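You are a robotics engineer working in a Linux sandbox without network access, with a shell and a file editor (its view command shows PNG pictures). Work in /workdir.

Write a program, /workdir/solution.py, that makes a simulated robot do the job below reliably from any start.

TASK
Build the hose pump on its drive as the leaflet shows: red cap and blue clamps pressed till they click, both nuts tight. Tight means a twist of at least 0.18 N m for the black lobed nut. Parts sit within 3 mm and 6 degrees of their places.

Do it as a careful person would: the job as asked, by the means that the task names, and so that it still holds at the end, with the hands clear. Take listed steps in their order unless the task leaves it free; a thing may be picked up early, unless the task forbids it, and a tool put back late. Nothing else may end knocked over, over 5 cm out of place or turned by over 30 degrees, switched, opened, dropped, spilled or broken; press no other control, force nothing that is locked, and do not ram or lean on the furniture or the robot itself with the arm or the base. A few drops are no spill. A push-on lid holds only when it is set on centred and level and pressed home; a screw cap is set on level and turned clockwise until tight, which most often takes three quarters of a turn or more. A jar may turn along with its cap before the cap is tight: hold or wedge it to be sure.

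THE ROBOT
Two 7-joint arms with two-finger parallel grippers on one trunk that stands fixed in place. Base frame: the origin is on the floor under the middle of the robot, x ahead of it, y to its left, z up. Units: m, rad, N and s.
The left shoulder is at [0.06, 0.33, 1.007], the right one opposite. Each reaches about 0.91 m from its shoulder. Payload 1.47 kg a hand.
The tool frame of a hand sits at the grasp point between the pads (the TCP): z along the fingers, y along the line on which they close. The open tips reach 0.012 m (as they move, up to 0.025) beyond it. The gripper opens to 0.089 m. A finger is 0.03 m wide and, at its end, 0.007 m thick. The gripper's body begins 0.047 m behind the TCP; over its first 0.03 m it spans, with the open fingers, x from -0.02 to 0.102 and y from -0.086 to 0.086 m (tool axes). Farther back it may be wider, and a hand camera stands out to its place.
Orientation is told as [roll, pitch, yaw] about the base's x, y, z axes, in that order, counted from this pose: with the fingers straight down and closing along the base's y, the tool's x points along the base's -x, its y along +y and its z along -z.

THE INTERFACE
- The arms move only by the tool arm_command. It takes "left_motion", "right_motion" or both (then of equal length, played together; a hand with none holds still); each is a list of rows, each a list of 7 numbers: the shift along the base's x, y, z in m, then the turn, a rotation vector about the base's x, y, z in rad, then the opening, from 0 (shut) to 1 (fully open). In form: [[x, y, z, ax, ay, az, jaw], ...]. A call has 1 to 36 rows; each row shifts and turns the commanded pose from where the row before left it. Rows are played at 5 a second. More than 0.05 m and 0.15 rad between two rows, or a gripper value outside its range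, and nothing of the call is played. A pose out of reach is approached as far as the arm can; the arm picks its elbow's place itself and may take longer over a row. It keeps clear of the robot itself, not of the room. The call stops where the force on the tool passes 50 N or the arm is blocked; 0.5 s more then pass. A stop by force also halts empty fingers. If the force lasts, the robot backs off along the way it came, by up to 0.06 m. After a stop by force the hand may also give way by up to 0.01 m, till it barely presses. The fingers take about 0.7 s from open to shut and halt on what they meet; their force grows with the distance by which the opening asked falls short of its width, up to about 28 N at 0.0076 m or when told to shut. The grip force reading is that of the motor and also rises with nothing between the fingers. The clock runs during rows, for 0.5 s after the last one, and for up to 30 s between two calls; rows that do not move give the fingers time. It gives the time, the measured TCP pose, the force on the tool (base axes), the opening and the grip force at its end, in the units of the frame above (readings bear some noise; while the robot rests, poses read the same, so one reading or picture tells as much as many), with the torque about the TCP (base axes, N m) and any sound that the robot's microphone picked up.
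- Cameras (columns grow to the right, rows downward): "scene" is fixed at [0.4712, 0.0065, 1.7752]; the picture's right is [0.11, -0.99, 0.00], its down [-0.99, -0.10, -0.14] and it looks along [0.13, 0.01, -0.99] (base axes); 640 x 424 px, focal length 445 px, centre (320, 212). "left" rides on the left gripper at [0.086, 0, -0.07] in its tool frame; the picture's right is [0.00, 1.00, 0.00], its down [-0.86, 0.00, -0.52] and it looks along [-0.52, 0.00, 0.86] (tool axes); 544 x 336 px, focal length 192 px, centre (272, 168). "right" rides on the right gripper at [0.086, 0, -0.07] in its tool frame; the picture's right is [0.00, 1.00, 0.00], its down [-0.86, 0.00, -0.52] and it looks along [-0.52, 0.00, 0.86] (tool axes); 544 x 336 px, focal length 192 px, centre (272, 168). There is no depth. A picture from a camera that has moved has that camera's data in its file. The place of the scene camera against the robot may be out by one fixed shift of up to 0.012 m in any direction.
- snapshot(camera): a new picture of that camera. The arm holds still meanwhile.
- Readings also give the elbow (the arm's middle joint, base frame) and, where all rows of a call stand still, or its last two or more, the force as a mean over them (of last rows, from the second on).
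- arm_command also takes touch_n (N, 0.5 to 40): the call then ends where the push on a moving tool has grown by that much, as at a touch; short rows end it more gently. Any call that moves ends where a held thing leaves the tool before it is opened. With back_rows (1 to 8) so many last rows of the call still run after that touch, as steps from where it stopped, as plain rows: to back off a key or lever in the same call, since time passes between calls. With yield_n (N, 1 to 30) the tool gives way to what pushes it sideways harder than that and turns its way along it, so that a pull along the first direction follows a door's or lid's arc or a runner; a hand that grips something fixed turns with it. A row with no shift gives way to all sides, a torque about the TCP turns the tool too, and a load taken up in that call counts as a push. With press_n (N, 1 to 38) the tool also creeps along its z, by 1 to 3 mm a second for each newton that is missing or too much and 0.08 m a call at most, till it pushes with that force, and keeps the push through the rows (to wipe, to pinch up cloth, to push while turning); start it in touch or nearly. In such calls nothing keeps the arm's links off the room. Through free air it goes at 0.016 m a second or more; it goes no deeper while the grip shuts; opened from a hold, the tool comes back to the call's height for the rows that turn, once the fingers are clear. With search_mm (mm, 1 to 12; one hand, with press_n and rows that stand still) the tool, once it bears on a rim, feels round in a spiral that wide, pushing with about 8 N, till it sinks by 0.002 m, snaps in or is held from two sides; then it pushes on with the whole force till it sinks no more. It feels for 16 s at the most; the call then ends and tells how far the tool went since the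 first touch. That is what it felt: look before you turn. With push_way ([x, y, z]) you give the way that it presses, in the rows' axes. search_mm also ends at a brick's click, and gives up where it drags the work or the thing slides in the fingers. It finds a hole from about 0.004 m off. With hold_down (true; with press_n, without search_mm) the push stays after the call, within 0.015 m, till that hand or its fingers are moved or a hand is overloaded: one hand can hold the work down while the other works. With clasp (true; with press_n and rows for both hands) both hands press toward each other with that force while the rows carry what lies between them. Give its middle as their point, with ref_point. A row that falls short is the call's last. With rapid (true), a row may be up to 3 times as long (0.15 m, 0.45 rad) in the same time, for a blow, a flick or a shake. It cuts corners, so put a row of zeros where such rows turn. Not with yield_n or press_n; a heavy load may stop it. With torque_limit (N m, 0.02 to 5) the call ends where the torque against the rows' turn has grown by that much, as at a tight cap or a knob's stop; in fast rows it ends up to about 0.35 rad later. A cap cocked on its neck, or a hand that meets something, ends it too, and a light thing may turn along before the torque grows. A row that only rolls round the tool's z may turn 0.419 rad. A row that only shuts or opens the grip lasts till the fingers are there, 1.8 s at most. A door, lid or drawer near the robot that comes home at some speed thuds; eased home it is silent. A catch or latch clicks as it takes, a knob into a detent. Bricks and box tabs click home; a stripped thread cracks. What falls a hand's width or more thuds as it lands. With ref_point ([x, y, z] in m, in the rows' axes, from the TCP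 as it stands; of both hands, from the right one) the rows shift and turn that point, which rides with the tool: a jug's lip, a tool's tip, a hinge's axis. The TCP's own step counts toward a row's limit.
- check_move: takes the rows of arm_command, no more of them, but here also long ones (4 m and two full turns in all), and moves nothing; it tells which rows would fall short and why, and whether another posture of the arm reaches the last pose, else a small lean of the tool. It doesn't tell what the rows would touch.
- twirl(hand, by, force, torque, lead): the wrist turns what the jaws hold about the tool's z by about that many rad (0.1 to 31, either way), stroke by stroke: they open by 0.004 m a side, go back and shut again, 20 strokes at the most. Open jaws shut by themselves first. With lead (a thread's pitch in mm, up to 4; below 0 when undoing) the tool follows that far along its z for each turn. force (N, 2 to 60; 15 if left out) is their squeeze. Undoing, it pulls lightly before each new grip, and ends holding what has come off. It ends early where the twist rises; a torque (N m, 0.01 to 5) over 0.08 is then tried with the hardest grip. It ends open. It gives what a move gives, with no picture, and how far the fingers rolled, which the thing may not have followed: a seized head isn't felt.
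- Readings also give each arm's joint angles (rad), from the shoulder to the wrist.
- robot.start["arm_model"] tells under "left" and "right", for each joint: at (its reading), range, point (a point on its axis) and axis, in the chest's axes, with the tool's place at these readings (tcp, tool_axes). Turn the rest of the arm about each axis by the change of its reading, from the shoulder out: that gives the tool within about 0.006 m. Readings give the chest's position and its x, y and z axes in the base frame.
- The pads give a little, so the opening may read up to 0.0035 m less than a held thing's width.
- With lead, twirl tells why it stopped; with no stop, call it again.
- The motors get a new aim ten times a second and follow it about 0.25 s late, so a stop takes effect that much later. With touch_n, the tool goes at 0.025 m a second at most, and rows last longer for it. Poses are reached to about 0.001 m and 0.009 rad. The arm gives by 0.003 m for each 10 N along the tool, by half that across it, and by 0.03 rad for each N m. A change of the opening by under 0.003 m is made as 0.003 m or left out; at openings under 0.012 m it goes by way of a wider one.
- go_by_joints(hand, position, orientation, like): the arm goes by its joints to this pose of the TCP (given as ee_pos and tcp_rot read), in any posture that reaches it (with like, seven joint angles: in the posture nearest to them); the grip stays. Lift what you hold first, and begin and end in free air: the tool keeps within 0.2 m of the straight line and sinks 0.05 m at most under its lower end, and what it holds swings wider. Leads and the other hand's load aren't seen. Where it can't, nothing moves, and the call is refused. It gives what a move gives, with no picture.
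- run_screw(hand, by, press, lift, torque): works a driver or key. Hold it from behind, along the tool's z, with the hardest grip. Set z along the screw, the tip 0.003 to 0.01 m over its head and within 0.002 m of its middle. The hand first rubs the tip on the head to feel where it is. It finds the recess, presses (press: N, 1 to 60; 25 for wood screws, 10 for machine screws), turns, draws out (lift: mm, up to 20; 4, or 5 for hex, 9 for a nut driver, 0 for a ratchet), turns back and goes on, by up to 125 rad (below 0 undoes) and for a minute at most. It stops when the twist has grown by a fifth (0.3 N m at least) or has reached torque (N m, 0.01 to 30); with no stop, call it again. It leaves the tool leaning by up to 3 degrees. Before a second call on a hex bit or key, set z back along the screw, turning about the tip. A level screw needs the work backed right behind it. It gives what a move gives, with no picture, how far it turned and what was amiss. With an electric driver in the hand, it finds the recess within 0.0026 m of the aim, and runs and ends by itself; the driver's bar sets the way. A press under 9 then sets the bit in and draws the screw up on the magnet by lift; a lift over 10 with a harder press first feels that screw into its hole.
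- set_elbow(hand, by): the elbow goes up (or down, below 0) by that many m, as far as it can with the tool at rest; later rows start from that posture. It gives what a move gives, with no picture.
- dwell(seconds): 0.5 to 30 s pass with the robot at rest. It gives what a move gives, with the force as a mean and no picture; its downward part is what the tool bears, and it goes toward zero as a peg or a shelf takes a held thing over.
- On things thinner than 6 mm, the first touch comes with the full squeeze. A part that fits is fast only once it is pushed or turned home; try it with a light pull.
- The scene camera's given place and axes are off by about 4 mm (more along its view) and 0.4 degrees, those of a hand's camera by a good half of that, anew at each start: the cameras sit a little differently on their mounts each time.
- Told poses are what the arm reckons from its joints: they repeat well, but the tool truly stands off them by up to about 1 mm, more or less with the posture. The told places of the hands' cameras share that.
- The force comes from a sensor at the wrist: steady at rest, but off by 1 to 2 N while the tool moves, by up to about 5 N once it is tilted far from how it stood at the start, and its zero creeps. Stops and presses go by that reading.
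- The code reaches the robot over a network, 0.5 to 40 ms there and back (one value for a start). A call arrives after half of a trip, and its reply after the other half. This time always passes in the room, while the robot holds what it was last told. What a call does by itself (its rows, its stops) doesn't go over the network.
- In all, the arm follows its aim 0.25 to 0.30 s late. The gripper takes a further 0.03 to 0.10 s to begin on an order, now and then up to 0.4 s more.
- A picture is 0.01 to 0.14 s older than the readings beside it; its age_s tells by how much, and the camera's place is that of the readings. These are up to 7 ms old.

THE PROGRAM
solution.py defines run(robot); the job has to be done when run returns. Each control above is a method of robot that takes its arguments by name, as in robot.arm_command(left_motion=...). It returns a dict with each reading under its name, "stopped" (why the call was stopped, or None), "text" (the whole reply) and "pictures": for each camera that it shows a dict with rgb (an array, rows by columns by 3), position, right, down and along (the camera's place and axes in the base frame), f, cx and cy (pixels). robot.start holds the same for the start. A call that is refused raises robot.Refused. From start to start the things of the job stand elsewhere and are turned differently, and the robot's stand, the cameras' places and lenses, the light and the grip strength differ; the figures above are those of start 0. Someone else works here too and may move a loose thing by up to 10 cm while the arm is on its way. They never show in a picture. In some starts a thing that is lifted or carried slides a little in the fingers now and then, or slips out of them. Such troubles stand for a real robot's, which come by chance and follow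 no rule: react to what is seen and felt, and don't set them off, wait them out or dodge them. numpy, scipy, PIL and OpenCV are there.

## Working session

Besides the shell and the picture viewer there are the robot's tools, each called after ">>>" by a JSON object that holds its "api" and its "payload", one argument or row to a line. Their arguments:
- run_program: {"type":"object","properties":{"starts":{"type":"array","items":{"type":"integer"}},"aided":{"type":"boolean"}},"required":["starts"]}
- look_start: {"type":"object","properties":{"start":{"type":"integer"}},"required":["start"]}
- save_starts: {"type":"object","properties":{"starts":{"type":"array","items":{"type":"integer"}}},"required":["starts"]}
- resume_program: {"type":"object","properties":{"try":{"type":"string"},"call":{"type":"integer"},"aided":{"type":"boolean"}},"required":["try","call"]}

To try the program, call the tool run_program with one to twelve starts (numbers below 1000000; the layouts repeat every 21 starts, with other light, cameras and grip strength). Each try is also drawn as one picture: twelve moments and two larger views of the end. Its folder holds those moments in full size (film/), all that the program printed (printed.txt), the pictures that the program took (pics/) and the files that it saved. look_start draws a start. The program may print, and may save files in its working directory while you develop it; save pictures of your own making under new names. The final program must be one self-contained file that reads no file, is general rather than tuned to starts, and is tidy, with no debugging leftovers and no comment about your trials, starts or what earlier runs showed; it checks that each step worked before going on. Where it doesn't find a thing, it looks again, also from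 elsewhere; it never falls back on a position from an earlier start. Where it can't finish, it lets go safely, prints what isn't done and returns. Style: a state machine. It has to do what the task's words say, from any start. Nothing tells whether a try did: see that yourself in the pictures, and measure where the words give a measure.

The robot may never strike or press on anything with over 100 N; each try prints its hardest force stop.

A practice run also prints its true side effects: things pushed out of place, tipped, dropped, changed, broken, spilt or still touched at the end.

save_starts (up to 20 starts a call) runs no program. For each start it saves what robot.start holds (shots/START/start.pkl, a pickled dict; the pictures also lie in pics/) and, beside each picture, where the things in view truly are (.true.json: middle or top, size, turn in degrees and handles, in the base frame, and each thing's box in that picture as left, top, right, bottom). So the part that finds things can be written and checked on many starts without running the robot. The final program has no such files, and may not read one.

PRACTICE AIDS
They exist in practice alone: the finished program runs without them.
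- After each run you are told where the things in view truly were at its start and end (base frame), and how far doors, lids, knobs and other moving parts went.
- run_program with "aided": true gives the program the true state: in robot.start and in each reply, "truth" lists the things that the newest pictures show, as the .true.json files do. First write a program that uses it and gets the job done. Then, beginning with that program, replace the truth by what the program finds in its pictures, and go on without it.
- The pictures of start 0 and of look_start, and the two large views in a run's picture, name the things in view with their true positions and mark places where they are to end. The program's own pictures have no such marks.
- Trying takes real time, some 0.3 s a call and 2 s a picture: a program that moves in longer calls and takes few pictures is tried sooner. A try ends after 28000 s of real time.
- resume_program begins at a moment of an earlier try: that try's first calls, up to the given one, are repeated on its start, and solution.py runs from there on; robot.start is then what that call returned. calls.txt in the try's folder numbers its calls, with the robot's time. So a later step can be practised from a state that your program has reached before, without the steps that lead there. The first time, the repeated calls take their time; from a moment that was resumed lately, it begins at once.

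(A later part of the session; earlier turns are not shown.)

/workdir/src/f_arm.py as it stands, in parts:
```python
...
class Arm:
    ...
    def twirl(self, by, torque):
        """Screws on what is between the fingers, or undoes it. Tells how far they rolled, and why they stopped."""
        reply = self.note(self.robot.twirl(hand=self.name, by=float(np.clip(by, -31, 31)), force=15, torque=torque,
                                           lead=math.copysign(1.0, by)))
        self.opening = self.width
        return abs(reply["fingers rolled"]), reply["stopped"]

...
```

>>> {"api": "run_program", "payload": {
  "starts": [282,283,284,285,286,287,288,289,290,291,292,293]
}}

```text
start 282: the program ran to its end; ended at 1107 s after 517 calls; force stops 28, the hardest at 246 N; side effects: wp drive on the floor; wp track on the floor; wp clamp0 on the floor; wp clamp1 on the floor; wp cover on the floor; picture: runs/059_start282/film.png
truly, at the start (base frame, m): pump drive middle [0.672, 0.1, 0.796], turned 179.0 degrees; cream pump track middle [0.77, 0.325, 0.758], turned -68.0 degrees; black pump rotor middle [0.591, 0.26, 0.756], turned -153.0 degrees; orange roller middle [0.539, 0.056, 0.75], turned -117.0 degrees; orange roller middle [0.638, -0.08, 0.75], turned -74.0 degrees; orange roller middle [0.562, -0.165, 0.75], turned 41.0 degrees; orange roller middle [0.835, 0.202, 0.75], turned -131.0 degrees; silver rotor plate middle [0.647, 0.474, 0.749], turned 68.0 degrees; clear pump cover middle [0.742, -0.296, 0.754], turned -115.0 degrees; blue tube clamp middle [0.558, -0.219, 0.746], turned 73.0 degrees; black lobed nut middle [0.553, -0.105, 0.748], turned 167.0 degrees; blue tube clamp middle [0.66, 0.002, 0.746], turned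 88.0 degrees; black lobed nut middle [0.636, -0.148, 0.748], turned -113.0 degrees; red rotor cap middle [0.742, -0.068, 0.747], turned -146.0 degrees
truly, at the end (base frame, m): pump drive middle [0.456, 0.175, 0.066], turned -49.0 degrees; cream pump track middle [0.442, 0.162, 0.077], turned -49.0 degrees; clear pump cover middle [0.411, 0.134, 0.072], turned -42.0 degrees; blue tube clamp middle [0.423, 0.186, 0.014], turned -49.0 degrees; black lobed nut middle [0.456, 0.092, 0.07], turned -49.0 degrees; blue tube clamp middle [0.462, 0.14, 0.014], turned -49.0 degrees; black lobed nut middle [0.636, -0.148, 0.748], turned -113.0 degrees
n the tool passed its limit at 73 N (the readings are from after the stop); the commanded pose is now the measured one.
Setback: the left arm was stopped: stopped in row 8 (left hand): the force on the tool passed its limit at 50 N (the readings are from after the stop); the commanded pose is now the measured one.
Setback: the left arm was stopped: stopped in row 10 (left hand): the force on the tool passed its limit at 60 N (the readings are from after the stop); the commanded pose is now the measured one.
Setback: the left arm was stopped: stopped in row 8 (left hand): the force on the tool passed its limit at 67 N (the readings are from after the stop); the commanded pose is now the measured one.
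Setback: the left arm was stopped: stopped in row 10 (left hand): the force on the tool passed its limit at 86 N (the readings are from after the stop); the commanded pose is now the measured one.
Setback: the left arm was stopped: stopped in row 10 (left hand): the force on the tool passed its limit at 84 N (the readings are from after the stop); the commanded pose is now the measured one.
Setback: the left arm was stopped: stopped in row 10 (left hand): the force on the tool passed its limit at 80 N (the readings are from after the stop); the commanded pose is now the measured one.
Setback: the left arm was stopped: stopped in row 10 (left hand): the force on the tool passed its limit at 74 N (the readings are from after the stop); the commanded pose is now the measured one.
Setback: the left arm was stopped: stopped in row 10 (left hand): the force on the tool passed its limit at 65 N (the readings are from after the stop); the commanded pose is now the measured one.
Setback: the left arm was stopped: stopped in row 8 (left hand): the force on the tool passed its limit at 50 N (the readings are from after the stop); the commanded pose is now the measured one.
Setback: the left arm was stopped: stopped in row 10 (left hand): the force on the tool passed its limit at 85 N (the readings are from after the stop); the commanded pose is now the measured one.
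Setback: the left arm was stopped: stopped in row 10 (left hand): the force on the tool passed its limit at 85 N (the readings are from after the stop); the commanded pose is now the measured one.
Setback: the left arm was stopped: stopped in row 10 (left hand): the force on the tool passed its limit at 60 N (the readings are from after the stop); the commanded pose is now the measured one.
Not done: nut, nut

start 283: the program ran to its end; ended at 1218 s after 492 calls; force stops 0; side effects: none; picture: runs/059_start283/film.png
truly, at the start (base frame, m): pump drive middle [0.675, 0.185, 0.796], turned 12.0 degrees; cream pump track middle [0.696, 0.382, 0.758], turned 102.0 degrees; black pump rotor middle [0.569, 0.391, 0.756], turned -156.0 degrees; orange roller middle [0.51, -0.006, 0.75], turned -92.0 degrees; orange roller middle [0.455, 0.332, 0.75], turned 170.0 degrees; orange roller middle [0.439, 0.267, 0.75], turned -17.0 degrees; orange roller middle [0.644, -0.221, 0.75], turned -35.0 degrees; silver rotor plate middle [0.601, 0.624, 0.749], turned -47.0 degrees; clear pump cover middle [0.687, -0.035, 0.754], turned 110.0 degrees; blue tube clamp middle [0.54, 0.228, 0.746], turned 140.0 degrees; black lobed nut middle [0.477, -0.079, 0.748], turned 16.0 degrees; blue tube clamp middle [0.46, 0.093, 0.746], turned 91.0 degrees; black lobed nut middle [0.524, 0.135, 0.748], turned -121.0 degrees; red rotor cap middle [0.547, -0.073, 0.747], turned -83.0 degrees
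truly, at the end (base frame, m): pump drive middle [0.675, 0.185, 0.796], turned 12.0 degrees; cream pump track middle [0.672, 0.197, 0.816], turned 12.0 degrees; black pump rotor middle [0.674, 0.189, 0.816], turned -170.0 degrees; orange roller middle [0.657, 0.165, 0.815], turned 18.0 degrees; orange roller middle [0.697, 0.172, 0.815], turned 42.0 degrees; silver rotor plate middle [0.674, 0.19, 0.834], turned -80.0 degrees; clear pump cover middle [0.673, 0.197, 0.848], turned 12.0 degrees; blue tube clamp middle [0.656, 0.128, 0.815], turned 12.0 degrees; black lobed nut middle [0.612, 0.176, 0.848], turned -36.0 degrees; blue tube clamp middle [0.715, 0.141, 0.815], turned -168.0 degrees; black lobed nut middle [0.735, 0.202, 0.848], turned -177.0 degrees
Setback: the part slipped out of the fingers.

start 284: the program ran to its end; ended at 1327 s after 546 calls; force stops 0; side effects: none; picture: runs/059_start284/film.png
truly, at the start (base frame, m): pump drive middle [0.722, 0.195, 0.796], turned -174.0 degrees; cream pump track middle [0.784, 0.449, 0.758], turned 67.0 degrees; black pump rotor middle [0.559, 0.52, 0.756], turned -159.0 degrees; orange roller middle [0.445, 0.281, 0.75], turned -126.0 degrees; orange roller middle [0.551, -0.151, 0.75], turned 154.0 degrees; orange roller middle [0.514, 0.214, 0.75], turned -23.0 degrees; orange roller middle [0.631, 0.07, 0.75], turned 19.0 degrees; silver rotor plate middle [0.523, 0.336, 0.749], turned -74.0 degrees; clear pump cover middle [0.64, -0.022, 0.754], turned -173.0 degrees; blue tube clamp middle [0.545, 0.112, 0.746], turned 63.0 degrees; black lobed nut middle [0.664, -0.124, 0.748], turned 64.0 degrees; blue tube clamp middle [0.541, -0.208, 0.746], turned -20.0 degrees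; black lobed nut middle [0.621, -0.24, 0.748], turned 16.0 degrees; red rotor cap middle [0.712, -0.179, 0.747], turned -13.0 degrees
truly, at the end (base frame, m): pump drive middle [0.658, 0.211, 0.796], turned -174.0 degrees; cream pump track middle [0.66, 0.199, 0.816], turned -174.0 degrees; black pump rotor middle [0.658, 0.207, 0.816], turned -177.0 degrees; clear pump cover middle [0.659, 0.2, 0.848], turned -174.0 degrees; blue tube clamp middle [0.683, 0.265, 0.815], turned -174.0 degrees; black lobed nut middle [0.595, 0.201, 0.848], turned 8.0 degrees; blue tube clamp middle [0.623, 0.26, 0.815], turned 6.0 degrees; black lobed nut middle [0.721, 0.213, 0.848], turned 136.0 degrees
Setback: it found no way there; nothing moved.
Setback: the seat of the clamp is out of reach.
Setback: the seat of the clamp is out of reach.

start 285: the program ran to its end; ended at 1307 s after 517 calls; force stops 0; side effects: none; picture: runs/059_start285/film.png
truly, at the start (base frame, m): pump drive middle [0.726, 0.131, 0.796], turned 152.0 degrees; cream pump track middle [0.654, 0.464, 0.758], turned -72.0 degrees; black pump rotor middle [0.496, 0.391, 0.756], turned -39.0 degrees; orange roller middle [0.613, 0.262, 0.75], turned -179.0 degrees; orange roller middle [0.545, 0.268, 0.75], turned -21.0 degrees; orange roller middle [0.677, 0.275, 0.75], turned 98.0 degrees; orange roller middle [0.496, 0.283, 0.75], turned 66.0 degrees; silver rotor plate middle [0.497, 0.513, 0.749], turned 86.0 degrees; clear pump cover middle [0.801, -0.121, 0.754], turned -47.0 degrees; blue tube clamp middle [0.538, 0.153, 0.746], turned -50.0 degrees; black lobed nut middle [0.469, 0.133, 0.748], turned 103.0 degrees; blue tube clamp middle [0.589, 0.103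, 0.746], turned 1.0 degrees; black lobed nut middle [0.598, -0.27, 0.748], turned 137.0 degrees; red rotor cap middle [0.475, -0.037, 0.747], turned 154.0 degrees
truly, at the end (base frame, m): pump drive middle [0.656, 0.136, 0.796], turned 152.0 degrees; cream pump track middle [0.651, 0.126, 0.816], turned 153.0 degrees; black pump rotor middle [0.653, 0.133, 0.816], turned -28.0 degrees; clear pump cover middle [0.65, 0.127, 0.848], turned 152.0 degrees; blue tube clamp middle [0.706, 0.168, 0.815], turned 152.0 degrees; black lobed nut middle [0.598, 0.162, 0.848], turned 170.0 degrees; blue tube clamp middle [0.653, 0.196, 0.815], turned -28.0 degrees; black lobed nut middle [0.71, 0.104, 0.848], turned -134.0 degrees
Setback: the fingers missed the clamp.
Setback: the seat of the clamp is out of reach.

start 286: the program ran to its end; ended at 1474 s after 617 calls; force stops 0; side effects: none; picture: runs/059_start286/film.png
truly, at the start (base frame, m): pump drive middle [0.834, 0.061, 0.796], turned -9.0 degrees; cream pump track middle [0.766, 0.33, 0.758], turned -27.0 degrees; black pump rotor middle [0.597, 0.293, 0.756], turned 53.0 degrees; orange roller middle [0.741, 0.172, 0.75], turned -93.0 degrees; orange roller middle [0.672, 0.12, 0.75], turned 110.0 degrees; orange roller middle [0.645, -0.207, 0.75], turned -162.0 degrees; orange roller middle [0.735, -0.343, 0.75], turned 114.0 degrees; silver rotor plate middle [0.664, 0.478, 0.749], turned 93.0 degrees; clear pump cover middle [0.84, -0.147, 0.754], turned -142.0 degrees; blue tube clamp middle [0.671, -0.029, 0.746], turned -66.0 degrees; black lobed nut middle [0.672, -0.327, 0.748], turned 151.0 degrees; blue tube clamp middle [0.605, 0.147, 0.746], turned -171.0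 degrees; black lobed nut middle [0.729, -0.27, 0.748], turned 175.0 degrees; red rotor cap middle [0.654, -0.08, 0.747], turned 129.0 degrees
truly, at the end (base frame, m): pump drive middle [0.645, 0.126, 0.796], turned -8.0 degrees; cream pump track middle [0.647, 0.137, 0.816], turned -8.0 degrees; black pump rotor middle [0.646, 0.13, 0.816], turned 85.0 degrees; orange roller middle [0.664, 0.108, 0.815], turned -168.0 degrees; silver rotor plate middle [0.646, 0.131, 0.834], turned 85.0 degrees; clear pump cover middle [0.648, 0.137, 0.848], turned -8.0 degrees; blue tube clamp middle [0.609, 0.079, 0.815], turned 173.0 degrees; black lobed nut middle [0.708, 0.122, 0.848], turned 116.0 degrees; blue tube clamp middle [0.668, 0.071, 0.815], turned 172.0 degrees; black lobed nut middle [0.584, 0.139, 0.848], turned -83.0 degrees

start 287: the program ran to its end; ended at 1118 s after 447 calls; force stops 0; side effects: none; picture: runs/059_start287/film.png
truly, at the start (base frame, m): pump drive middle [0.682, 0.3, 0.796], turned 113.0 degrees; cream pump track middle [0.89, 0.378, 0.758], turned 106.0 degrees; black pump rotor middle [0.75, 0.456, 0.756], turned -176.0 degrees; orange roller middle [0.641, -0.08, 0.75], turned -11.0 degrees; orange roller middle [0.668, 0.104, 0.75], turned -163.0 degrees; orange roller middle [0.554, 0.296, 0.75], turned -124.0 degrees; orange roller middle [0.732, -0.111, 0.75], turned 49.0 degrees; silver rotor plate middle [0.646, 0.481, 0.749], turned 92.0 degrees; clear pump cover middle [0.827, -0.022, 0.754], turned 174.0 degrees; blue tube clamp middle [0.674, 0.05, 0.746], turned -25.0 degrees; black lobed nut middle [0.674, -0.013, 0.748], turned 142.0 degrees; blue tube clamp middle [0.625, -0.131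, 0.746], turned 69.0 degrees; black lobed nut middle [0.557, 0.182, 0.748], turned -2.0 degrees; red rotor cap middle [0.603, 0.172, 0.747], turned -84.0 degrees
truly, at the end (base frame, m): pump drive middle [0.681, 0.3, 0.796], turned 113.0 degrees; cream pump track middle [0.671, 0.295, 0.816], turned 113.0 degrees; black pump rotor middle [0.677, 0.298, 0.816], turned -158.0 degrees; clear pump cover middle [0.671, 0.295, 0.848], turned 113.0 degrees; blue tube clamp middle [0.717, 0.348, 0.815], turned 113.0 degrees; black lobed nut middle [0.702, 0.24, 0.848], turned 139.0 degrees; blue tube clamp middle [0.741, 0.293, 0.815], turned 113.0 degrees; black lobed nut middle [0.653, 0.356, 0.848], turned 5.0 degrees

start 288: the program ran to its end; ended at 1250 s after 498 calls; force stops 0; side effects: none; picture: runs/059_start288/film.png
truly, at the start (base frame, m): pump drive middle [0.701, 0.22, 0.796], turned -90.0 degrees; cream pump track middle [0.785, 0.445, 0.758], turned 4.0 degrees; black pump rotor middle [0.562, 0.332, 0.756], turned -1.0 degrees; orange roller middle [0.812, 0.225, 0.75], turned 175.0 degrees; orange roller middle [0.631, -0.191, 0.75], turned -156.0 degrees; orange roller middle [0.532, -0.095, 0.75], turned 2.0 degrees; orange roller middle [0.564, 0.218, 0.75], turned -23.0 degrees; silver rotor plate middle [0.635, 0.51, 0.749], turned 75.0 degrees; clear pump cover middle [0.776, -0.009, 0.754], turned 151.0 degrees; blue tube clamp middle [0.557, 0.061, 0.746], turned 152.0 degrees; black lobed nut middle [0.526, -0.044, 0.748], turned -176.0 degrees; blue tube clamp middle [0.585, -0.07, 0.746], turned 142.0 degrees; black lobed nut middle [0.7, 0.105, 0.748], turned 43.0 degrees; red rotor cap middle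 [0.527, 0.176, 0.747], turned -87.0 degrees
truly, at the end (base frame, m): pump drive middle [0.701, 0.22, 0.796], turned -90.0 degrees; cream pump track middle [0.713, 0.22, 0.816], turned -90.0 degrees; clear pump cover middle [0.713, 0.22, 0.848], turned -90.0 degrees; blue tube clamp middle [0.649, 0.25, 0.815], turned 90.0 degrees; black lobed nut middle [0.705, 0.157, 0.848], turned -170.0 degrees; blue tube clamp middle [0.649, 0.19, 0.815], turned 90.0 degrees; black lobed nut middle [0.704, 0.283, 0.848], turned -69.0 degrees
Setback: the part slipped out of the fingers.

start 289: the program ran to its end; ended at 1353 s after 553 calls; force stops 0; side effects: none; picture: runs/059_start289/film.png
truly, at the start (base frame, m): pump drive middle [0.714, 0.028, 0.796], turned -5.0 degrees; cream pump track middle [0.701, 0.22, 0.758], turned 157.0 degrees; black pump rotor middle [0.477, 0.265, 0.756], turned -120.0 degrees; orange roller middle [0.577, 0.191, 0.75], turned 120.0 degrees; orange roller middle [0.57, 0.128, 0.75], turned -10.0 degrees; orange roller middle [0.541, 0.011, 0.75], turned 52.0 degrees; orange roller middle [0.591, -0.346, 0.75], turned 89.0 degrees; silver rotor plate middle [0.534, 0.42, 0.749], turned -135.0 degrees; clear pump cover middle [0.79, -0.129, 0.754], turned 161.0 degrees; blue tube clamp middle [0.637, -0.244, 0.746], turned -88.0 degrees; black lobed nut middle [0.485, 0.073, 0.748], turned 51.0 degrees; blue tube clamp middle [0.673, -0.349, 0.746], turned 62.0 degrees; black lobed nut middle [0.727, -0.246, 0.748], turned -68.0 degrees; red rotor cap middle [0.491, -0.305, 0.747], turned -27.0 degrees
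truly, at the end (base frame, m): pump drive middle [0.618, 0.039, 0.796], turned -3.0 degrees; cream pump track middle [0.618, 0.05, 0.816], turned -3.0 degrees; black pump rotor middle [0.618, 0.043, 0.816], turned -94.0 degrees; orange roller middle [0.637, 0.021, 0.815], turned 31.0 degrees; silver rotor plate middle [0.618, 0.043, 0.834], turned 177.0 degrees; clear pump cover middle [0.619, 0.05, 0.848], turned -3.0 degrees; blue tube clamp middle [0.645, -0.014, 0.815], turned 177.0 degrees; black lobed nut middle [0.681, 0.04, 0.848], turned 115.0 degrees; blue tube clamp middle [0.585, -0.011, 0.815], turned -3.0 degrees; black lobed nut middle [0.555, 0.047, 0.848], turned -94.0 degrees

start 290: the program ran to its end; ended at 1262 s after 500 calls; force stops 0; side effects: none; picture: runs/059_start290/film.png
truly, at the start (base frame, m): pump drive middle [0.687, 0.193, 0.796], turned 165.0 degrees; cream pump track middle [0.781, 0.417, 0.758], turned -127.0 degrees; black pump rotor middle [0.49, 0.236, 0.756], turned -151.0 degrees; orange roller middle [0.637, 0.008, 0.75], turned 143.0 degrees; orange roller middle [0.561, 0.153, 0.75], turned 95.0 degrees; orange roller middle [0.453, -0.085, 0.75], turned 66.0 degrees; orange roller middle [0.489, -0.217, 0.75], turned 12.0 degrees; silver rotor plate middle [0.588, 0.464, 0.749], turned 120.0 degrees; clear pump cover middle [0.775, -0.181, 0.754], turned 94.0 degrees; blue tube clamp middle [0.655, -0.087, 0.746], turned 84.0 degrees; black lobed nut middle [0.461, 0.073, 0.748], turned 178.0 degrees; blue tube clamp middle [0.614, 0.069, 0.746], turned -34.0 degrees; black lobed nut middle [0.582, -0.176, 0.748], turned -111.0 degrees; red rotor cap middle [0.806, 0.073, 0.747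], turned 78.0 degrees
truly, at the end (base frame, m): pump drive middle [0.665, 0.223, 0.796], turned 165.0 degrees; cream pump track middle [0.662, 0.212, 0.816], turned 165.0 degrees; black pump rotor middle [0.664, 0.219, 0.816], turned 170.0 degrees; clear pump cover middle [0.663, 0.212, 0.848], turned 165.0 degrees; blue tube clamp middle [0.708, 0.266, 0.815], turned -15.0 degrees; black lobed nut middle [0.603, 0.235, 0.848], turned -95.0 degrees; blue tube clamp middle [0.65, 0.281, 0.815], turned 165.0 degrees; black lobed nut middle [0.725, 0.203, 0.848], turned -22.0 degrees

start 291: the program ran to its end; ended at 1297 s after 533 calls; force stops 0; side effects: none; picture: runs/059_start291/film.png
truly, at the start (base frame, m): pump drive middle [0.663, 0.098, 0.796], turned 176.0 degrees; cream pump track middle [0.74, 0.381, 0.758], turned 145.0 degrees; black pump rotor middle [0.566, 0.235, 0.756], turned -122.0 degrees; orange roller middle [0.699, -0.227, 0.75], turned 158.0 degrees; orange roller middle [0.618, -0.035, 0.75], turned 113.0 degrees; orange roller middle [0.583, -0.119, 0.75], turned -138.0 degrees; orange roller middle [0.577, -0.196, 0.75], turned 135.0 degrees; silver rotor plate middle [0.572, 0.392, 0.749], turned 39.0 degrees; clear pump cover middle [0.802, -0.084, 0.754], turned -75.0 degrees; blue tube clamp middle [0.526, 0.022, 0.746], turned 107.0 degrees; black lobed nut middle [0.529, -0.094, 0.748], turned -151.0 degrees; blue tube clamp middle [0.636, -0.156, 0.746], turned 104.0 degrees; black lobed nut middle [0.669, -0.339, 0.748], turned -29.0 degrees; red rotor cap middle [0.818, 0.079, 0.747], turned -19.0 degrees
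truly, at the end (base frame, m): pump drive middle [0.632, 0.118, 0.796], turned 175.0 degrees; cream pump track middle [0.632, 0.106, 0.816], turned 174.0 degrees; black pump rotor middle [0.632, 0.114, 0.816], turned -97.0 degrees; clear pump cover middle [0.631, 0.106, 0.848], turned 175.0 degrees; blue tube clamp middle [0.607, 0.172, 0.815], turned 175.0 degrees; black lobed nut middle [0.569, 0.119, 0.848], turned 136.0 degrees; blue tube clamp middle [0.667, 0.167, 0.815], turned 175.0 degrees; black lobed nut middle [0.695, 0.108, 0.848], turned 72.0 degrees

start 292: the program ran to its end; ended at 1277 s after 521 calls; force stops 0; side effects: none; picture: runs/059_start292/film.png
truly, at the start (base frame, m): pump drive middle [0.72, 0.187, 0.796], turned 9.0 degrees; cream pump track middle [0.747, 0.374, 0.758], turned -133.0 degrees; black pump rotor middle [0.499, 0.162, 0.756], turned -139.0 degrees; orange roller middle [0.572, 0.272, 0.75], turned 18.0 degrees; orange roller middle [0.659, -0.232, 0.75], turned -80.0 degrees; orange roller middle [0.489, -0.059, 0.75], turned 27.0 degrees; orange roller middle [0.46, 0.062, 0.75], turned 71.0 degrees; silver rotor plate middle [0.598, 0.431, 0.749], turned 86.0 degrees; clear pump cover middle [0.713, -0.066, 0.754], turned -97.0 degrees; blue tube clamp middle [0.524, 0.027, 0.746], turned 123.0 degrees; black lobed nut middle [0.584, -0.192, 0.748], turned 156.0 degrees; blue tube clamp middle [0.557, -0.029, 0.746], turned 115.0 degrees; black lobed nut middle [0.657, 0.069, 0.748], turned -133.0 degrees; red rotor cap middle [0.795, 0.003, 0.747], turned 118.0 degrees
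truly, at the end (base frame, m): pump drive middle [0.657, 0.195, 0.796], turned 9.0 degrees; cream pump track middle [0.655, 0.207, 0.816], turned 10.0 degrees; black pump rotor middle [0.657, 0.199, 0.816], turned -81.0 degrees; orange roller middle [0.68, 0.183, 0.815], turned 21.0 degrees; silver rotor plate middle [0.656, 0.199, 0.834], turned 100.0 degrees; clear pump cover middle [0.656, 0.207, 0.848], turned 9.0 degrees; blue tube clamp middle [0.695, 0.149, 0.815], turned -170.0 degrees; black lobed nut middle [0.594, 0.189, 0.848], turned 130.0 degrees; blue tube clamp middle [0.636, 0.139, 0.815], turned -170.0 degrees; black lobed nut middle [0.719, 0.21, 0.848], turned -174.0 degrees

start 293: the program ran to its end; ended at 1214 s after 492 calls; force stops 0; side effects: none; picture: runs/059_start293/film.png
truly, at the start (base frame, m): pump drive middle [0.693, 0.065, 0.796], turned -21.0 degrees; cream pump track middle [0.713, 0.287, 0.758], turned 132.0 degrees; black pump rotor middle [0.525, 0.317, 0.756], turned 114.0 degrees; orange roller middle [0.465, -0.151, 0.75], turned 142.0 degrees; orange roller middle [0.526, 0.18, 0.75], turned 42.0 degrees; orange roller middle [0.494, -0.059, 0.75], turned -114.0 degrees; orange roller middle [0.569, -0.102, 0.75], turned -26.0 degrees; silver rotor plate middle [0.7, 0.486, 0.749], turned -13.0 degrees; clear pump cover middle [0.647, -0.196, 0.754], turned 164.0 degrees; blue tube clamp middle [0.638, -0.086, 0.746], turned -39.0 degrees; black lobed nut middle [0.557, 0.001, 0.748], turned -16.0 degrees; blue tube clamp middle [0.469, -0.201, 0.746], turned 96.0 degrees; black lobed nut middle [0.473, -0.289, 0.748], turned 122.0 degrees; red rotor cap middle [0.582, -0.375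, 0.747], turned 84.0 degrees
truly, at the end (base frame, m): pump drive middle [0.631, 0.089, 0.796], turned -20.0 degrees; cream pump track middle [0.635, 0.099, 0.816], turned -20.0 degrees; black pump rotor middle [0.632, 0.093, 0.816], turned 165.0 degrees; orange roller middle [0.647, 0.068, 0.815], turned 141.0 degrees; orange roller middle [0.607, 0.078, 0.815], turned 100.0 degrees; silver rotor plate middle [0.632, 0.093, 0.834], turned -105.0 degrees; clear pump cover middle [0.635, 0.099, 0.848], turned -20.0 degrees; blue tube clamp middle [0.641, 0.03, 0.815], turned -20.0 degrees; black lobed nut middle [0.691, 0.071, 0.848], turned -27.0 degrees; blue tube clamp middle [0.585, 0.05, 0.815], turned 161.0 degrees; black lobed nut middle [0.573, 0.114, 0.848], turned -147.0 degrees
Setback: the fingers missed the roller.
```

```bash
cd /workdir && cmp solution.py tmp/final_057.py && cut -c1-150 runs/059_start282/printed.txt | cat -n; ls runs/059_start282/film; ls runs/059_start282/pics | tail -22 | tr '\n' ' '; echo; tail -n 75 runs/059_start282/calls.txt | tr '\n' ';'; for s in 284 285; do echo; cat runs/059_start$s/printed.txt; done
```

```text
     1	Setback: the nut is no longer between the fingers.
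     2	Setback: the left arm was stopped: stopped in row 11 (left hand): the force on the tool passed its limit at 50 N (the readings are from after the stop
     3	Setback: the left arm was stopped: stopped in row 9 (left hand): the force on the tool passed its limit at 71 N (the readings are from after the stop)
     4	Setback: the left arm was stopped: stopped in row 9 (left hand): the force on the tool passed its limit at 85 N (the readings are from after the stop)
     5	Setback: the left arm was stopped: stopped in row 9 (left hand): the force on the tool passed its limit at 78 N (the readings are from after the stop)
     6	Setback: the left arm was stopped: stopped in row 8 (left hand): the force on the tool passed its limit at 52 N (the readings are from after the stop)
     7	Setback: the left arm was stopped: stopped in row 8 (left hand): the force on the tool passed its limit at 58 N (the readings are from after the stop)
     8	Setback: the left arm was stopped: stopped in row 10 (left hand): the force on the tool passed its limit at 61 N (the readings are from after the stop
     9	Setback: the left arm was stopped: stopped in row 10 (left hand): the force on the tool passed its limit at 61 N (the readings are from after the stop
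    10	Setback: the left arm was stopped: stopped in row 8 (left hand): the force on the tool passed its limit at 60 N (the readings are from after the stop)
    11	Setback: the left arm was stopped: stopped in row 10 (left hand): the force on the tool passed its limit at 75 N (the readings are from after the stop
    12	Setback: the left arm was stopped: stopped in row 10 (left hand): the force on the tool passed its limit at 76 N (the readings are from after the stop
    13	Setback: the left arm was stopped: stopped in row 10 (left hand): the force on the tool passed its limit at 70 N (the readings are from after the stop
    14	Setback: the left arm was stopped: stopped in row 10 (left hand): the force on the tool passed its limit at 68 N (the readings are from after the stop
    15	Setback: the left arm was stopped: stopped in row 8 (left hand): the force on the tool passed its limit at 246 N (the readings are from after the stop
    16	Setback: the left arm was stopped: stopped in row 10 (left hand): the force on the tool passed its limit at 73 N (the readings are from after the stop
    17	Setback: the left arm was stopped: stopped in row 8 (left hand): the force on the tool passed its limit at 50 N (the readings are from after the stop)
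    18	Setback: the left arm was stopped: stopped in row 10 (left hand): the force on the tool passed its limit at 60 N (the readings are from after the stop
    19	Setback: the left arm was stopped: stopped in row 8 (left hand): the force on the tool passed its limit at 67 N (the readings are from after the stop)
    20	Setback: the left arm was stopped: stopped in row 10 (left hand): the force on the tool passed its limit at 86 N (the readings are from after the stop
    21	Setback: the left arm was stopped: stopped in row 10 (left hand): the force on the tool passed its limit at 84 N (the readings are from after the stop
    22	Setback: the left arm was stopped: stopped in row 10 (left hand): the force on the tool passed its limit at 80 N (the readings are from after the stop
    23	Setback: the left arm was stopped: stopped in row 10 (left hand): the force on the tool passed its limit at 74 N (the readings are from after the stop
    24	Setback: the left arm was stopped: stopped in row 10 (left hand): the force on the tool passed its limit at 65 N (the readings are from after the stop
    25	Setback: the left arm was stopped: stopped in row 8 (left hand): the force on the tool passed its limit at 50 N (the readings are from after the stop)
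    26	Setback: the left arm was stopped: stopped in row 10 (left hand): the force on the tool passed its limit at 85 N (the readings are from after the stop
    27	Setback: the left arm was stopped: stopped in row 10 (left hand): the force on the tool passed its limit at 85 N (the readings are from after the stop
    28	Setback: the left arm was stopped: stopped in row 10 (left hand): the force on the tool passed its limit at 60 N (the readings are from after the stop
    29	Not done: nut, nut
00_0s.png
01_48s.png
02_83s.png
03_118s.png
04_173s.png
05_255s.png
06_397s.png
07_549s.png
08_723s.png
09_881s.png
10_987s.png
11_1107s.png
478_left.json 478_left.png 480_left.json 480_left.png 484_left.json 484_left.png 486_left.json 486_left.png 498_scene.json 498_scene.png 500_left.json 500_left.png 502_left.json 502_left.png 504_left.json 504_left.png 506_left.json 506_left.png 508_left.json 508_left.png 513_left.json 513_left.png 
443 929.9 s arm_command;444 934.7 s arm_command;445 936.2 s go_by_joints;446 936.3 s snapshot;447 945.5 s arm_command;448 945.5 s snapshot;449 948.3 s arm_command;450 948.4 s snapshot;451 950.4 s arm_command;452 950.4 s snapshot;453 979.6 s arm_command;454 979.6 s snapshot;455 981.6 s arm_command;456 981.6 s snapshot;457 984.3 s arm_command;458 987.1 s arm_command;459 988.3 s arm_command;460 988.3 s snapshot;461 991.0 s arm_command;462 992.8 s arm_command;463 995.1 s arm_command;464 996.9 s arm_command;465 999.2 s arm_command;466 1001.0 s arm_command;467 1003.4 s arm_command;468 1005.1 s arm_command;469 1007.3 s arm_command;470 1009.1 s arm_command;471 1011.2 s arm_command;472 1013.0 s arm_command;473 1015.5 s arm_command;474 1017.2 s arm_command;475 1019.6 s arm_command;476 1021.4 s arm_command;477 1023.6 s arm_command;478 1025.3 s arm_command;479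 1027.8 s arm_command;480 1029.5 s arm_command;481 1032.0 s arm_command;482 1033.8 s arm_command;483 1036.2 s arm_command;484 1038.0 s arm_command;485 1040.4 s arm_command;486 1042.2 s arm_command;487 1044.4 s arm_command;488 1046.2 s arm_command;489 1048.6 s arm_command;490 1050.4 s arm_command;491 1052.5 s arm_command;492 1054.3 s arm_command;493 1056.8 s arm_command;494 1058.5 s arm_command;495 1060.7 s arm_command;496 1062.5 s arm_command;497 1064.9 s arm_command;498 1066.7 s arm_command;499 1069.1 s arm_command;500 1070.9 s arm_command;501 1073.3 s arm_command;502 1075.1 s arm_command;503 1077.5 s arm_command;504 1079.3 s arm_command;505 1081.8 s arm_command;506 1083.5 s arm_command;507 1085.7 s arm_command;508 1087.5 s arm_command;509 1089.9 s arm_command;510 1091.7 s arm_command;511 1094.1 s arm_command;512 1095.9 s arm_command;513 1098.3 s arm_command;514 1100.1 s arm_command;515 1102.3 s arm_command;516 1105.6 s arm_command;517 1106.8 s arm_command;
Setback: it found no way there; nothing moved.
Setback: the seat of the clamp is out of reach.
Setback: the seat of the clamp is out of reach.

Setback: the fingers missed the clamp.
Setback: the seat of the clamp is out of reach.
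```

View /workdir/runs/059_start282/film.png

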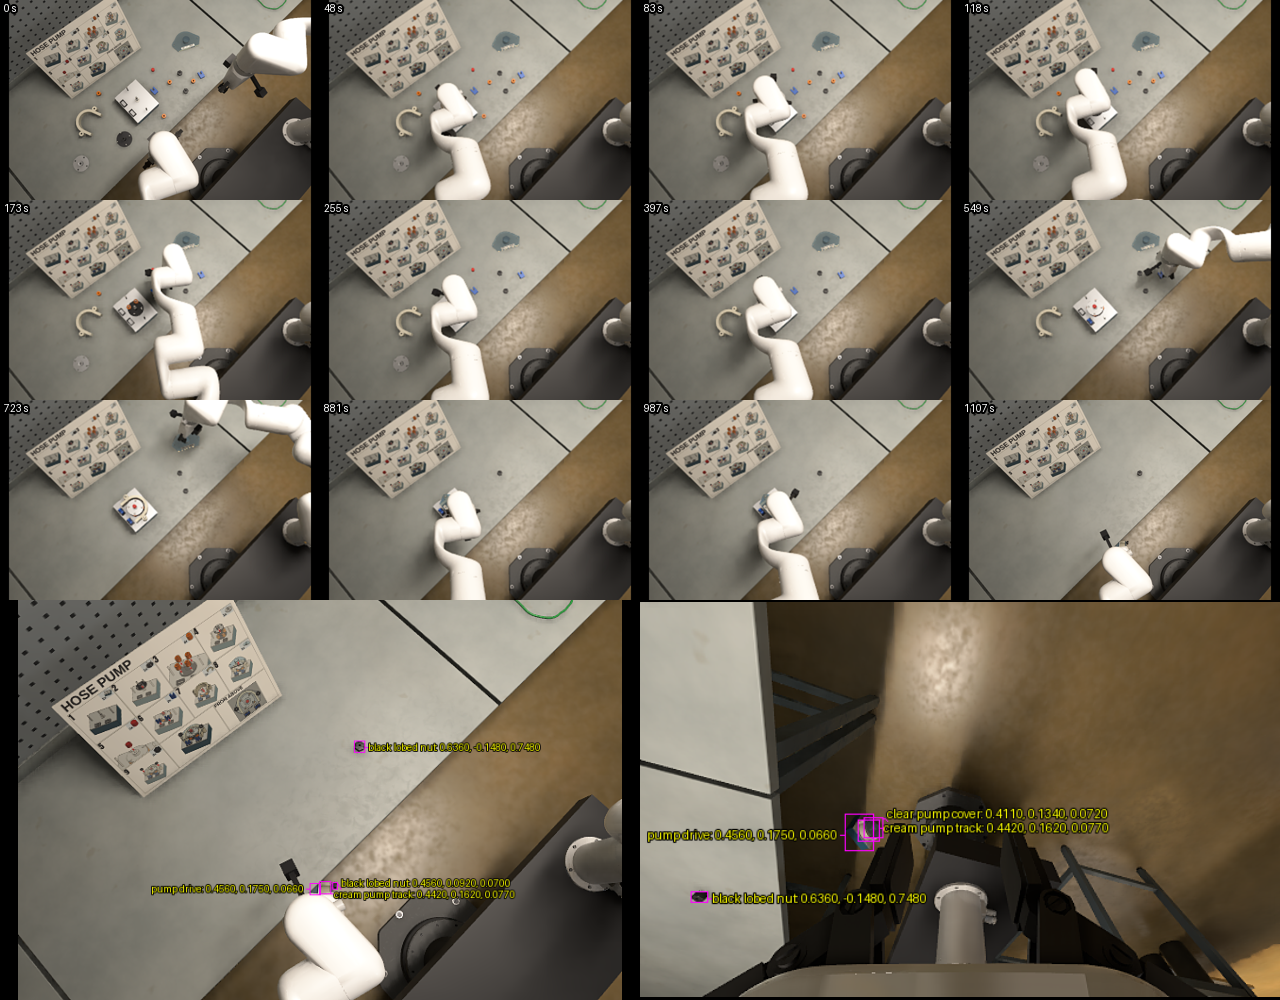

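```bash
cd /workdir && sed -n 412,446p runs/059_start282/calls.txt | tr '\n' ';'; echo; ls runs/059_start282/pics | grep png | sort -n | tail -24 | tr '\n' ' '; python - <<'EOF'
from PIL import Image
import glob, json, numpy as np
d='/workdir/runs/059_start282/pics/'
fs=sorted(glob.glob(d+'*_left.png'),key=lambda f:int(f.split('/')[-1].split('_')[0]))[-12:]
import cv2
ims=[]
for f in fs:
    im=np.array(Image.open(f).convert('RGB')); cv2.putText(im,f.split('/')[-1],(4,16),0,.55,(255,255,0),1); ims.append(im)
Image.fromarray(np.vstack([np.hstack(ims[i:i+3]) for i in range(0,12,3)])).save('/workdir/tmp/v.png')
EOF
```

```text
412 773.9 s arm_command;413 773.9 s snapshot;414 775.3 s arm_command;415 779.6 s arm_command;416 780.8 s arm_command;417 780.8 s snapshot;418 785.4 s arm_command;419 792.0 s arm_command;420 792.1 s snapshot;421 794.0 s arm_command;422 794.1 s snapshot;423 795.5 s arm_command;424 798.1 s arm_command;425 799.5 s arm_command;426 799.5 s snapshot;427 804.8 s arm_command;428 804.9 s snapshot;429 806.9 s arm_command;430 806.9 s snapshot;431 808.2 s arm_command;432 809.6 s arm_command;433 810.8 s arm_command;434 810.8 s snapshot;435 812.1 s arm_command;436 812.2 s snapshot;437 813.5 s arm_command;438 816.4 s arm_command;439 818.0 s arm_command;440 819.4 s arm_command;441 880.8 s twirl;442 928.4 s twirl;443 929.9 s arm_command;444 934.7 s arm_command;445 936.2 s go_by_joints;446 936.3 s snapshot;
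436_right.png 438_right.png 445_left.png 447_left.png 452_left.png 454_left.png 456_left.png 460_left.png 462_left.png 466_left.png 469_left.png 471_left.png 475_left.png 478_left.png 480_left.png 484_left.png 486_left.png 498_scene.png 500_left.png 502_left.png 504_left.png 506_left.png 508_left.png 513_left.png 
```

View /workdir/tmp/v.png

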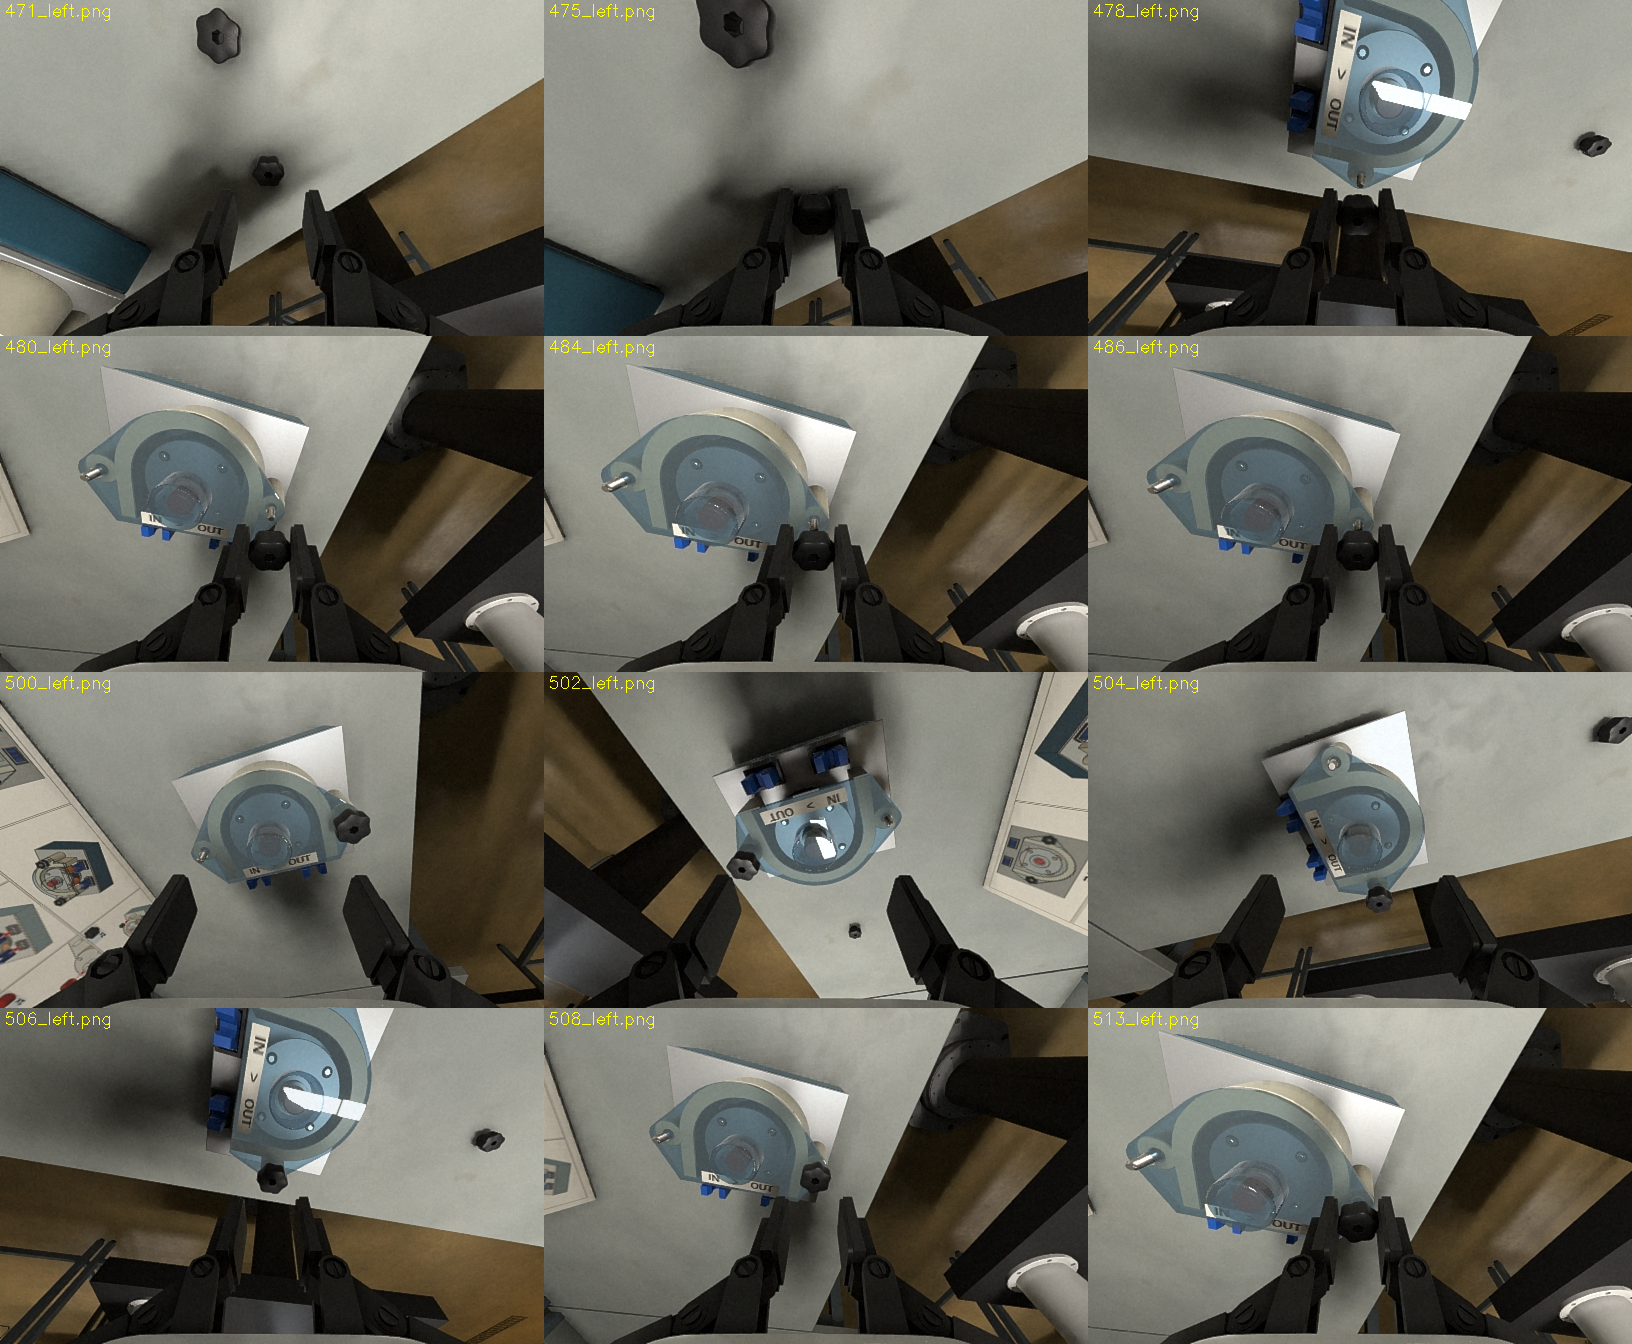

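```bash
cd /workdir && cat > solution.py <<'EOF'
def run(robot):
    print(robot.start["text"])
    print({k: v for k, v in robot.start.items() if k in ("fingers rolled", "stopped", "heard", "left_width", "left_ee_pos")})
    robot.snapshot(camera="left")
EOF
grep -h "twirl" runs/058_start274/log.txt | cut -c1-520
```

```text
   [584] 1330s l twirl {'hand': 'left', 'by': 31.0, 'force': 15, 'torque': 0.26, 'lead': 1.0} p=[711.6 186.  871.8] F=[-0.3  0.2  0.3] Tz=0.01 w=38.1 fingers rolled: 17.802 | strokes: 7
   [585] 1392s l twirl {'hand': 'left', 'by': 26.198, 'force': 15, 'torque': 0.26, 'lead': 1.0} p=[711.7 187.  868.8] F=[-0.4  0.1  0.2] Tz=0.00 w=38.1 fingers rolled: 15.533 | strokes: 6
   [586] 1426s l twirl {'hand': 'left', 'by': 10.665, 'force': 15, 'torque': 0.26, 'lead': 1.0} p=[710.6 186.3 867.9] F=[-0.2  0.5  0.3] Tz=0.01 w=38.1 fingers rolled: 4.032 | strokes: 4 | stopped: the twist at the wrist rose to the torque asked for
   [628] 1569s l twirl {'hand': 'left', 'by': 31.0, 'force': 15, 'torque': 0.26, 'lead': 1.0} p=[724.7 312.5 871.3] F=[-0.7  0.   0.1] Tz=0.00 w=38.8 fingers rolled: 17.628 | strokes: 7
   [629] 1629s l twirl {'hand': 'left', 'by': 26.372, 'force': 15, 'torque': 0.26, 'lead': 1.0} p=[725.1 311.8 869. ] F=[-0.3  0.4  0.2] Tz=-0.01 w=38.8 fingers rolled: 15.533 | strokes: 6
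   [630] 1664s l twirl {'hand': 'left', 'by': 10.838999999999999, 'force': 15, 'torque': 0.26, 'lead': 1.0} p=[724.6 311.8 868.7] F=[-0.1 -0.1  0.1] Tz=0.00 w=39.3 fingers rolled: 4.049 | strokes: 4 | stopped: the twist at the wrist rose to the torque asked for
```

>>> {"api": "resume_program", "payload": {
  "try": "059_start282",
  "call": 442
}}

```text
start 282: the program ran to its end; ended at 928 s after 1 calls; force stops 0; side effects: none; picture: runs/060_start282/film.png
truly, at the start (base frame, m): pump drive middle [0.672, 0.1, 0.796], turned 179.0 degrees; cream pump track middle [0.77, 0.325, 0.758], turned -68.0 degrees; black pump rotor middle [0.591, 0.26, 0.756], turned -153.0 degrees; orange roller middle [0.539, 0.056, 0.75], turned -117.0 degrees; orange roller middle [0.638, -0.08, 0.75], turned -74.0 degrees; orange roller middle [0.562, -0.165, 0.75], turned 41.0 degrees; orange roller middle [0.835, 0.202, 0.75], turned -131.0 degrees; silver rotor plate middle [0.647, 0.474, 0.749], turned 68.0 degrees; clear pump cover middle [0.742, -0.296, 0.754], turned -115.0 degrees; blue tube clamp middle [0.558, -0.219, 0.746], turned 73.0 degrees; black lobed nut middle [0.553, -0.105, 0.748], turned 167.0 degrees; blue tube clamp middle [0.66, 0.002, 0.746], turned 88.0 degrees; black lobed nut middle [0.636, -0.148, 0.748], turned -113.0 degrees; red rotor cap middle [0.742, -0.068, 0.747], turned -146.0 degrees
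truly, at the end (base frame, m): pump drive middle [0.647, 0.133, 0.796], turned 178.0 degrees; cream pump track middle [0.647, 0.121, 0.816], turned 178.0 degrees; clear pump cover middle [0.647, 0.121, 0.848], turned 179.0 degrees; blue tube clamp middle [0.679, 0.183, 0.815], turned 178.0 degrees; black lobed nut middle [0.584, 0.131, 0.851], turned 149.0 degrees; blue tube clamp middle [0.619, 0.186, 0.815], turned 178.0 degrees; black lobed nut middle [0.636, -0.148, 0.748], turned -113.0 degrees; pump leaflet middle [0.984, 0.093, 0.873], turned -95.0 degrees
time: 928.4
left_ee_pos: [0.5835, 0.1302, 0.8837]
left_tcp_rot: [-0.01, 0.01, 3.044]
left_contact_force: [0.2, 1.1, 0.3]
left_mean force: [0.29, 0.81, 1.32]
left_ft_torque: [-0.18, 0.02, 0.0]
left_width: 0.0
left_gripper_force: 22.6
left_joint angles: [0.215, 0.382, 0.175, 1.796, -0.094, 0.965, 0.333]
left_elbow: [0.2119, 0.2878, 1.26]
right_ee_pos: [0.1975, -0.7064, 1.0063]
right_tcp_rot: [-0.002, -0.007, 1.915]
right_contact_force: [0.6, 0.0, 0.1]
right_mean force: [0.56, -0.04, 0.1]
right_ft_torque: [0.0, 0.07, 0.0]
right_width: 0.0499
right_gripper_force: 0.1
right_joint angles: [-1.531, -0.26, 0.279, 2.185, 0.077, 1.215, -0.061]
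right_elbow: [0.073, -0.3028, 1.3029]
chest position: [-0.0002, -0.0, 1.007]
chest axes: [[1.0, 0.0, 0.0], [0.0, 1.0, 0.0], [0.0, 0.0, 1.0]]
fingers rolled: 6.754
strokes: 4
stopped: the grip shut on nothing
{'stopped': 'the grip shut on nothing', 'left_ee_pos': [0.5835, 0.1302, 0.8837], 'left_width': 0.0, 'fingers rolled': 6.754}
```

```bash
cd /workdir && cp tmp/final_057.py solution.py; ls runs | tail -2; ls runs/060*/pics
```

```text
059_start293
060_start282
496_left.json
496_left.png
```

```bash
cd /workdir && cat > solution.py <<'EOF'
def show(r):
    print(r["time"], r["left_ee_pos"], r["left_tcp_rot"], "F", r["left_contact_force"], "T", r["left_ft_torque"], "w", r["left_width"],
          r.get("fingers rolled"), r.get("strokes"), r.get("stopped"), r.get("heard"), r["left_joint angles"])
def run(robot):
    show(robot.start)
    r = robot.twirl(hand="left", by=31.0, force=15, torque=0.26, lead=1.0); show(r)
    robot.snapshot(camera="left")
    r = robot.twirl(hand="left", by=44 - abs(r["fingers rolled"]), force=15, torque=0.26, lead=1.0); show(r)
    robot.snapshot(camera="left")
EOF
```

```text
(no output)
```

>>> {"api": "resume_program", "payload": {
  "try": "059_start282",
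  "call": 440
}}

```text
start 282: the program ran to its end; ended at 942 s after 4 calls; force stops 0; side effects: none; picture: runs/061_start282/film.png
truly, at the start (base frame, m): pump drive middle [0.672, 0.1, 0.796], turned 179.0 degrees; cream pump track middle [0.77, 0.325, 0.758], turned -68.0 degrees; black pump rotor middle [0.591, 0.26, 0.756], turned -153.0 degrees; orange roller middle [0.539, 0.056, 0.75], turned -117.0 degrees; orange roller middle [0.638, -0.08, 0.75], turned -74.0 degrees; orange roller middle [0.562, -0.165, 0.75], turned 41.0 degrees; orange roller middle [0.835, 0.202, 0.75], turned -131.0 degrees; silver rotor plate middle [0.647, 0.474, 0.749], turned 68.0 degrees; clear pump cover middle [0.742, -0.296, 0.754], turned -115.0 degrees; blue tube clamp middle [0.558, -0.219, 0.746], turned 73.0 degrees; black lobed nut middle [0.553, -0.105, 0.748], turned 167.0 degrees; blue tube clamp middle [0.66, 0.002, 0.746], turned 88.0 degrees; black lobed nut middle [0.636, -0.148, 0.748], turned -113.0 degrees; red rotor cap middle [0.742, -0.068, 0.747], turned -146.0 degrees
truly, at the end (base frame, m): pump drive middle [0.647, 0.133, 0.796], turned 178.0 degrees; cream pump track middle [0.647, 0.121, 0.816], turned 178.0 degrees; clear pump cover middle [0.647, 0.121, 0.848], turned 179.0 degrees; blue tube clamp middle [0.679, 0.183, 0.815], turned 178.0 degrees; black lobed nut middle [0.584, 0.131, 0.85], turned -178.0 degrees; blue tube clamp middle [0.619, 0.186, 0.815], turned 178.0 degrees; black lobed nut middle [0.636, -0.148, 0.748], turned -113.0 degrees; pump leaflet middle [0.984, 0.093, 0.873], turned -95.0 degrees
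819.4 [0.5852, 0.1318, 0.8748] [-0.002, -0.009, 1.194] F [1.1, 1.1, 0.0] T [-0.18, 0.03, -0.02] w 0.026 None None stopped in row 4 (left hand): the force on the tool changed by as much as was asked; the commanded pose now lies on the row's line, as far along as the tool got None [-0.215, 0.485, 0.674, 1.784, -0.365, 0.997, -1.344]
880.8 [0.5847, 0.1313, 0.8804] [0.009, -0.014, -0.562] F [0.0, 0.9, -0.1] T [-0.14, -0.01, 0.02] w 0.0387 17.453 7 None None [-0.3, 0.501, 0.775, 1.791, -0.417, 1.004, -3.065]
942.0 [0.5837, 0.1313, 0.8812] [0.012, -0.018, -0.562] F [0.1, 1.0, -0.2] T [-0.16, 0.02, 0.0] w 0.0387 12.566 5 None None [-0.291, 0.487, 0.763, 1.801, -0.408, 0.993, -3.068]
```

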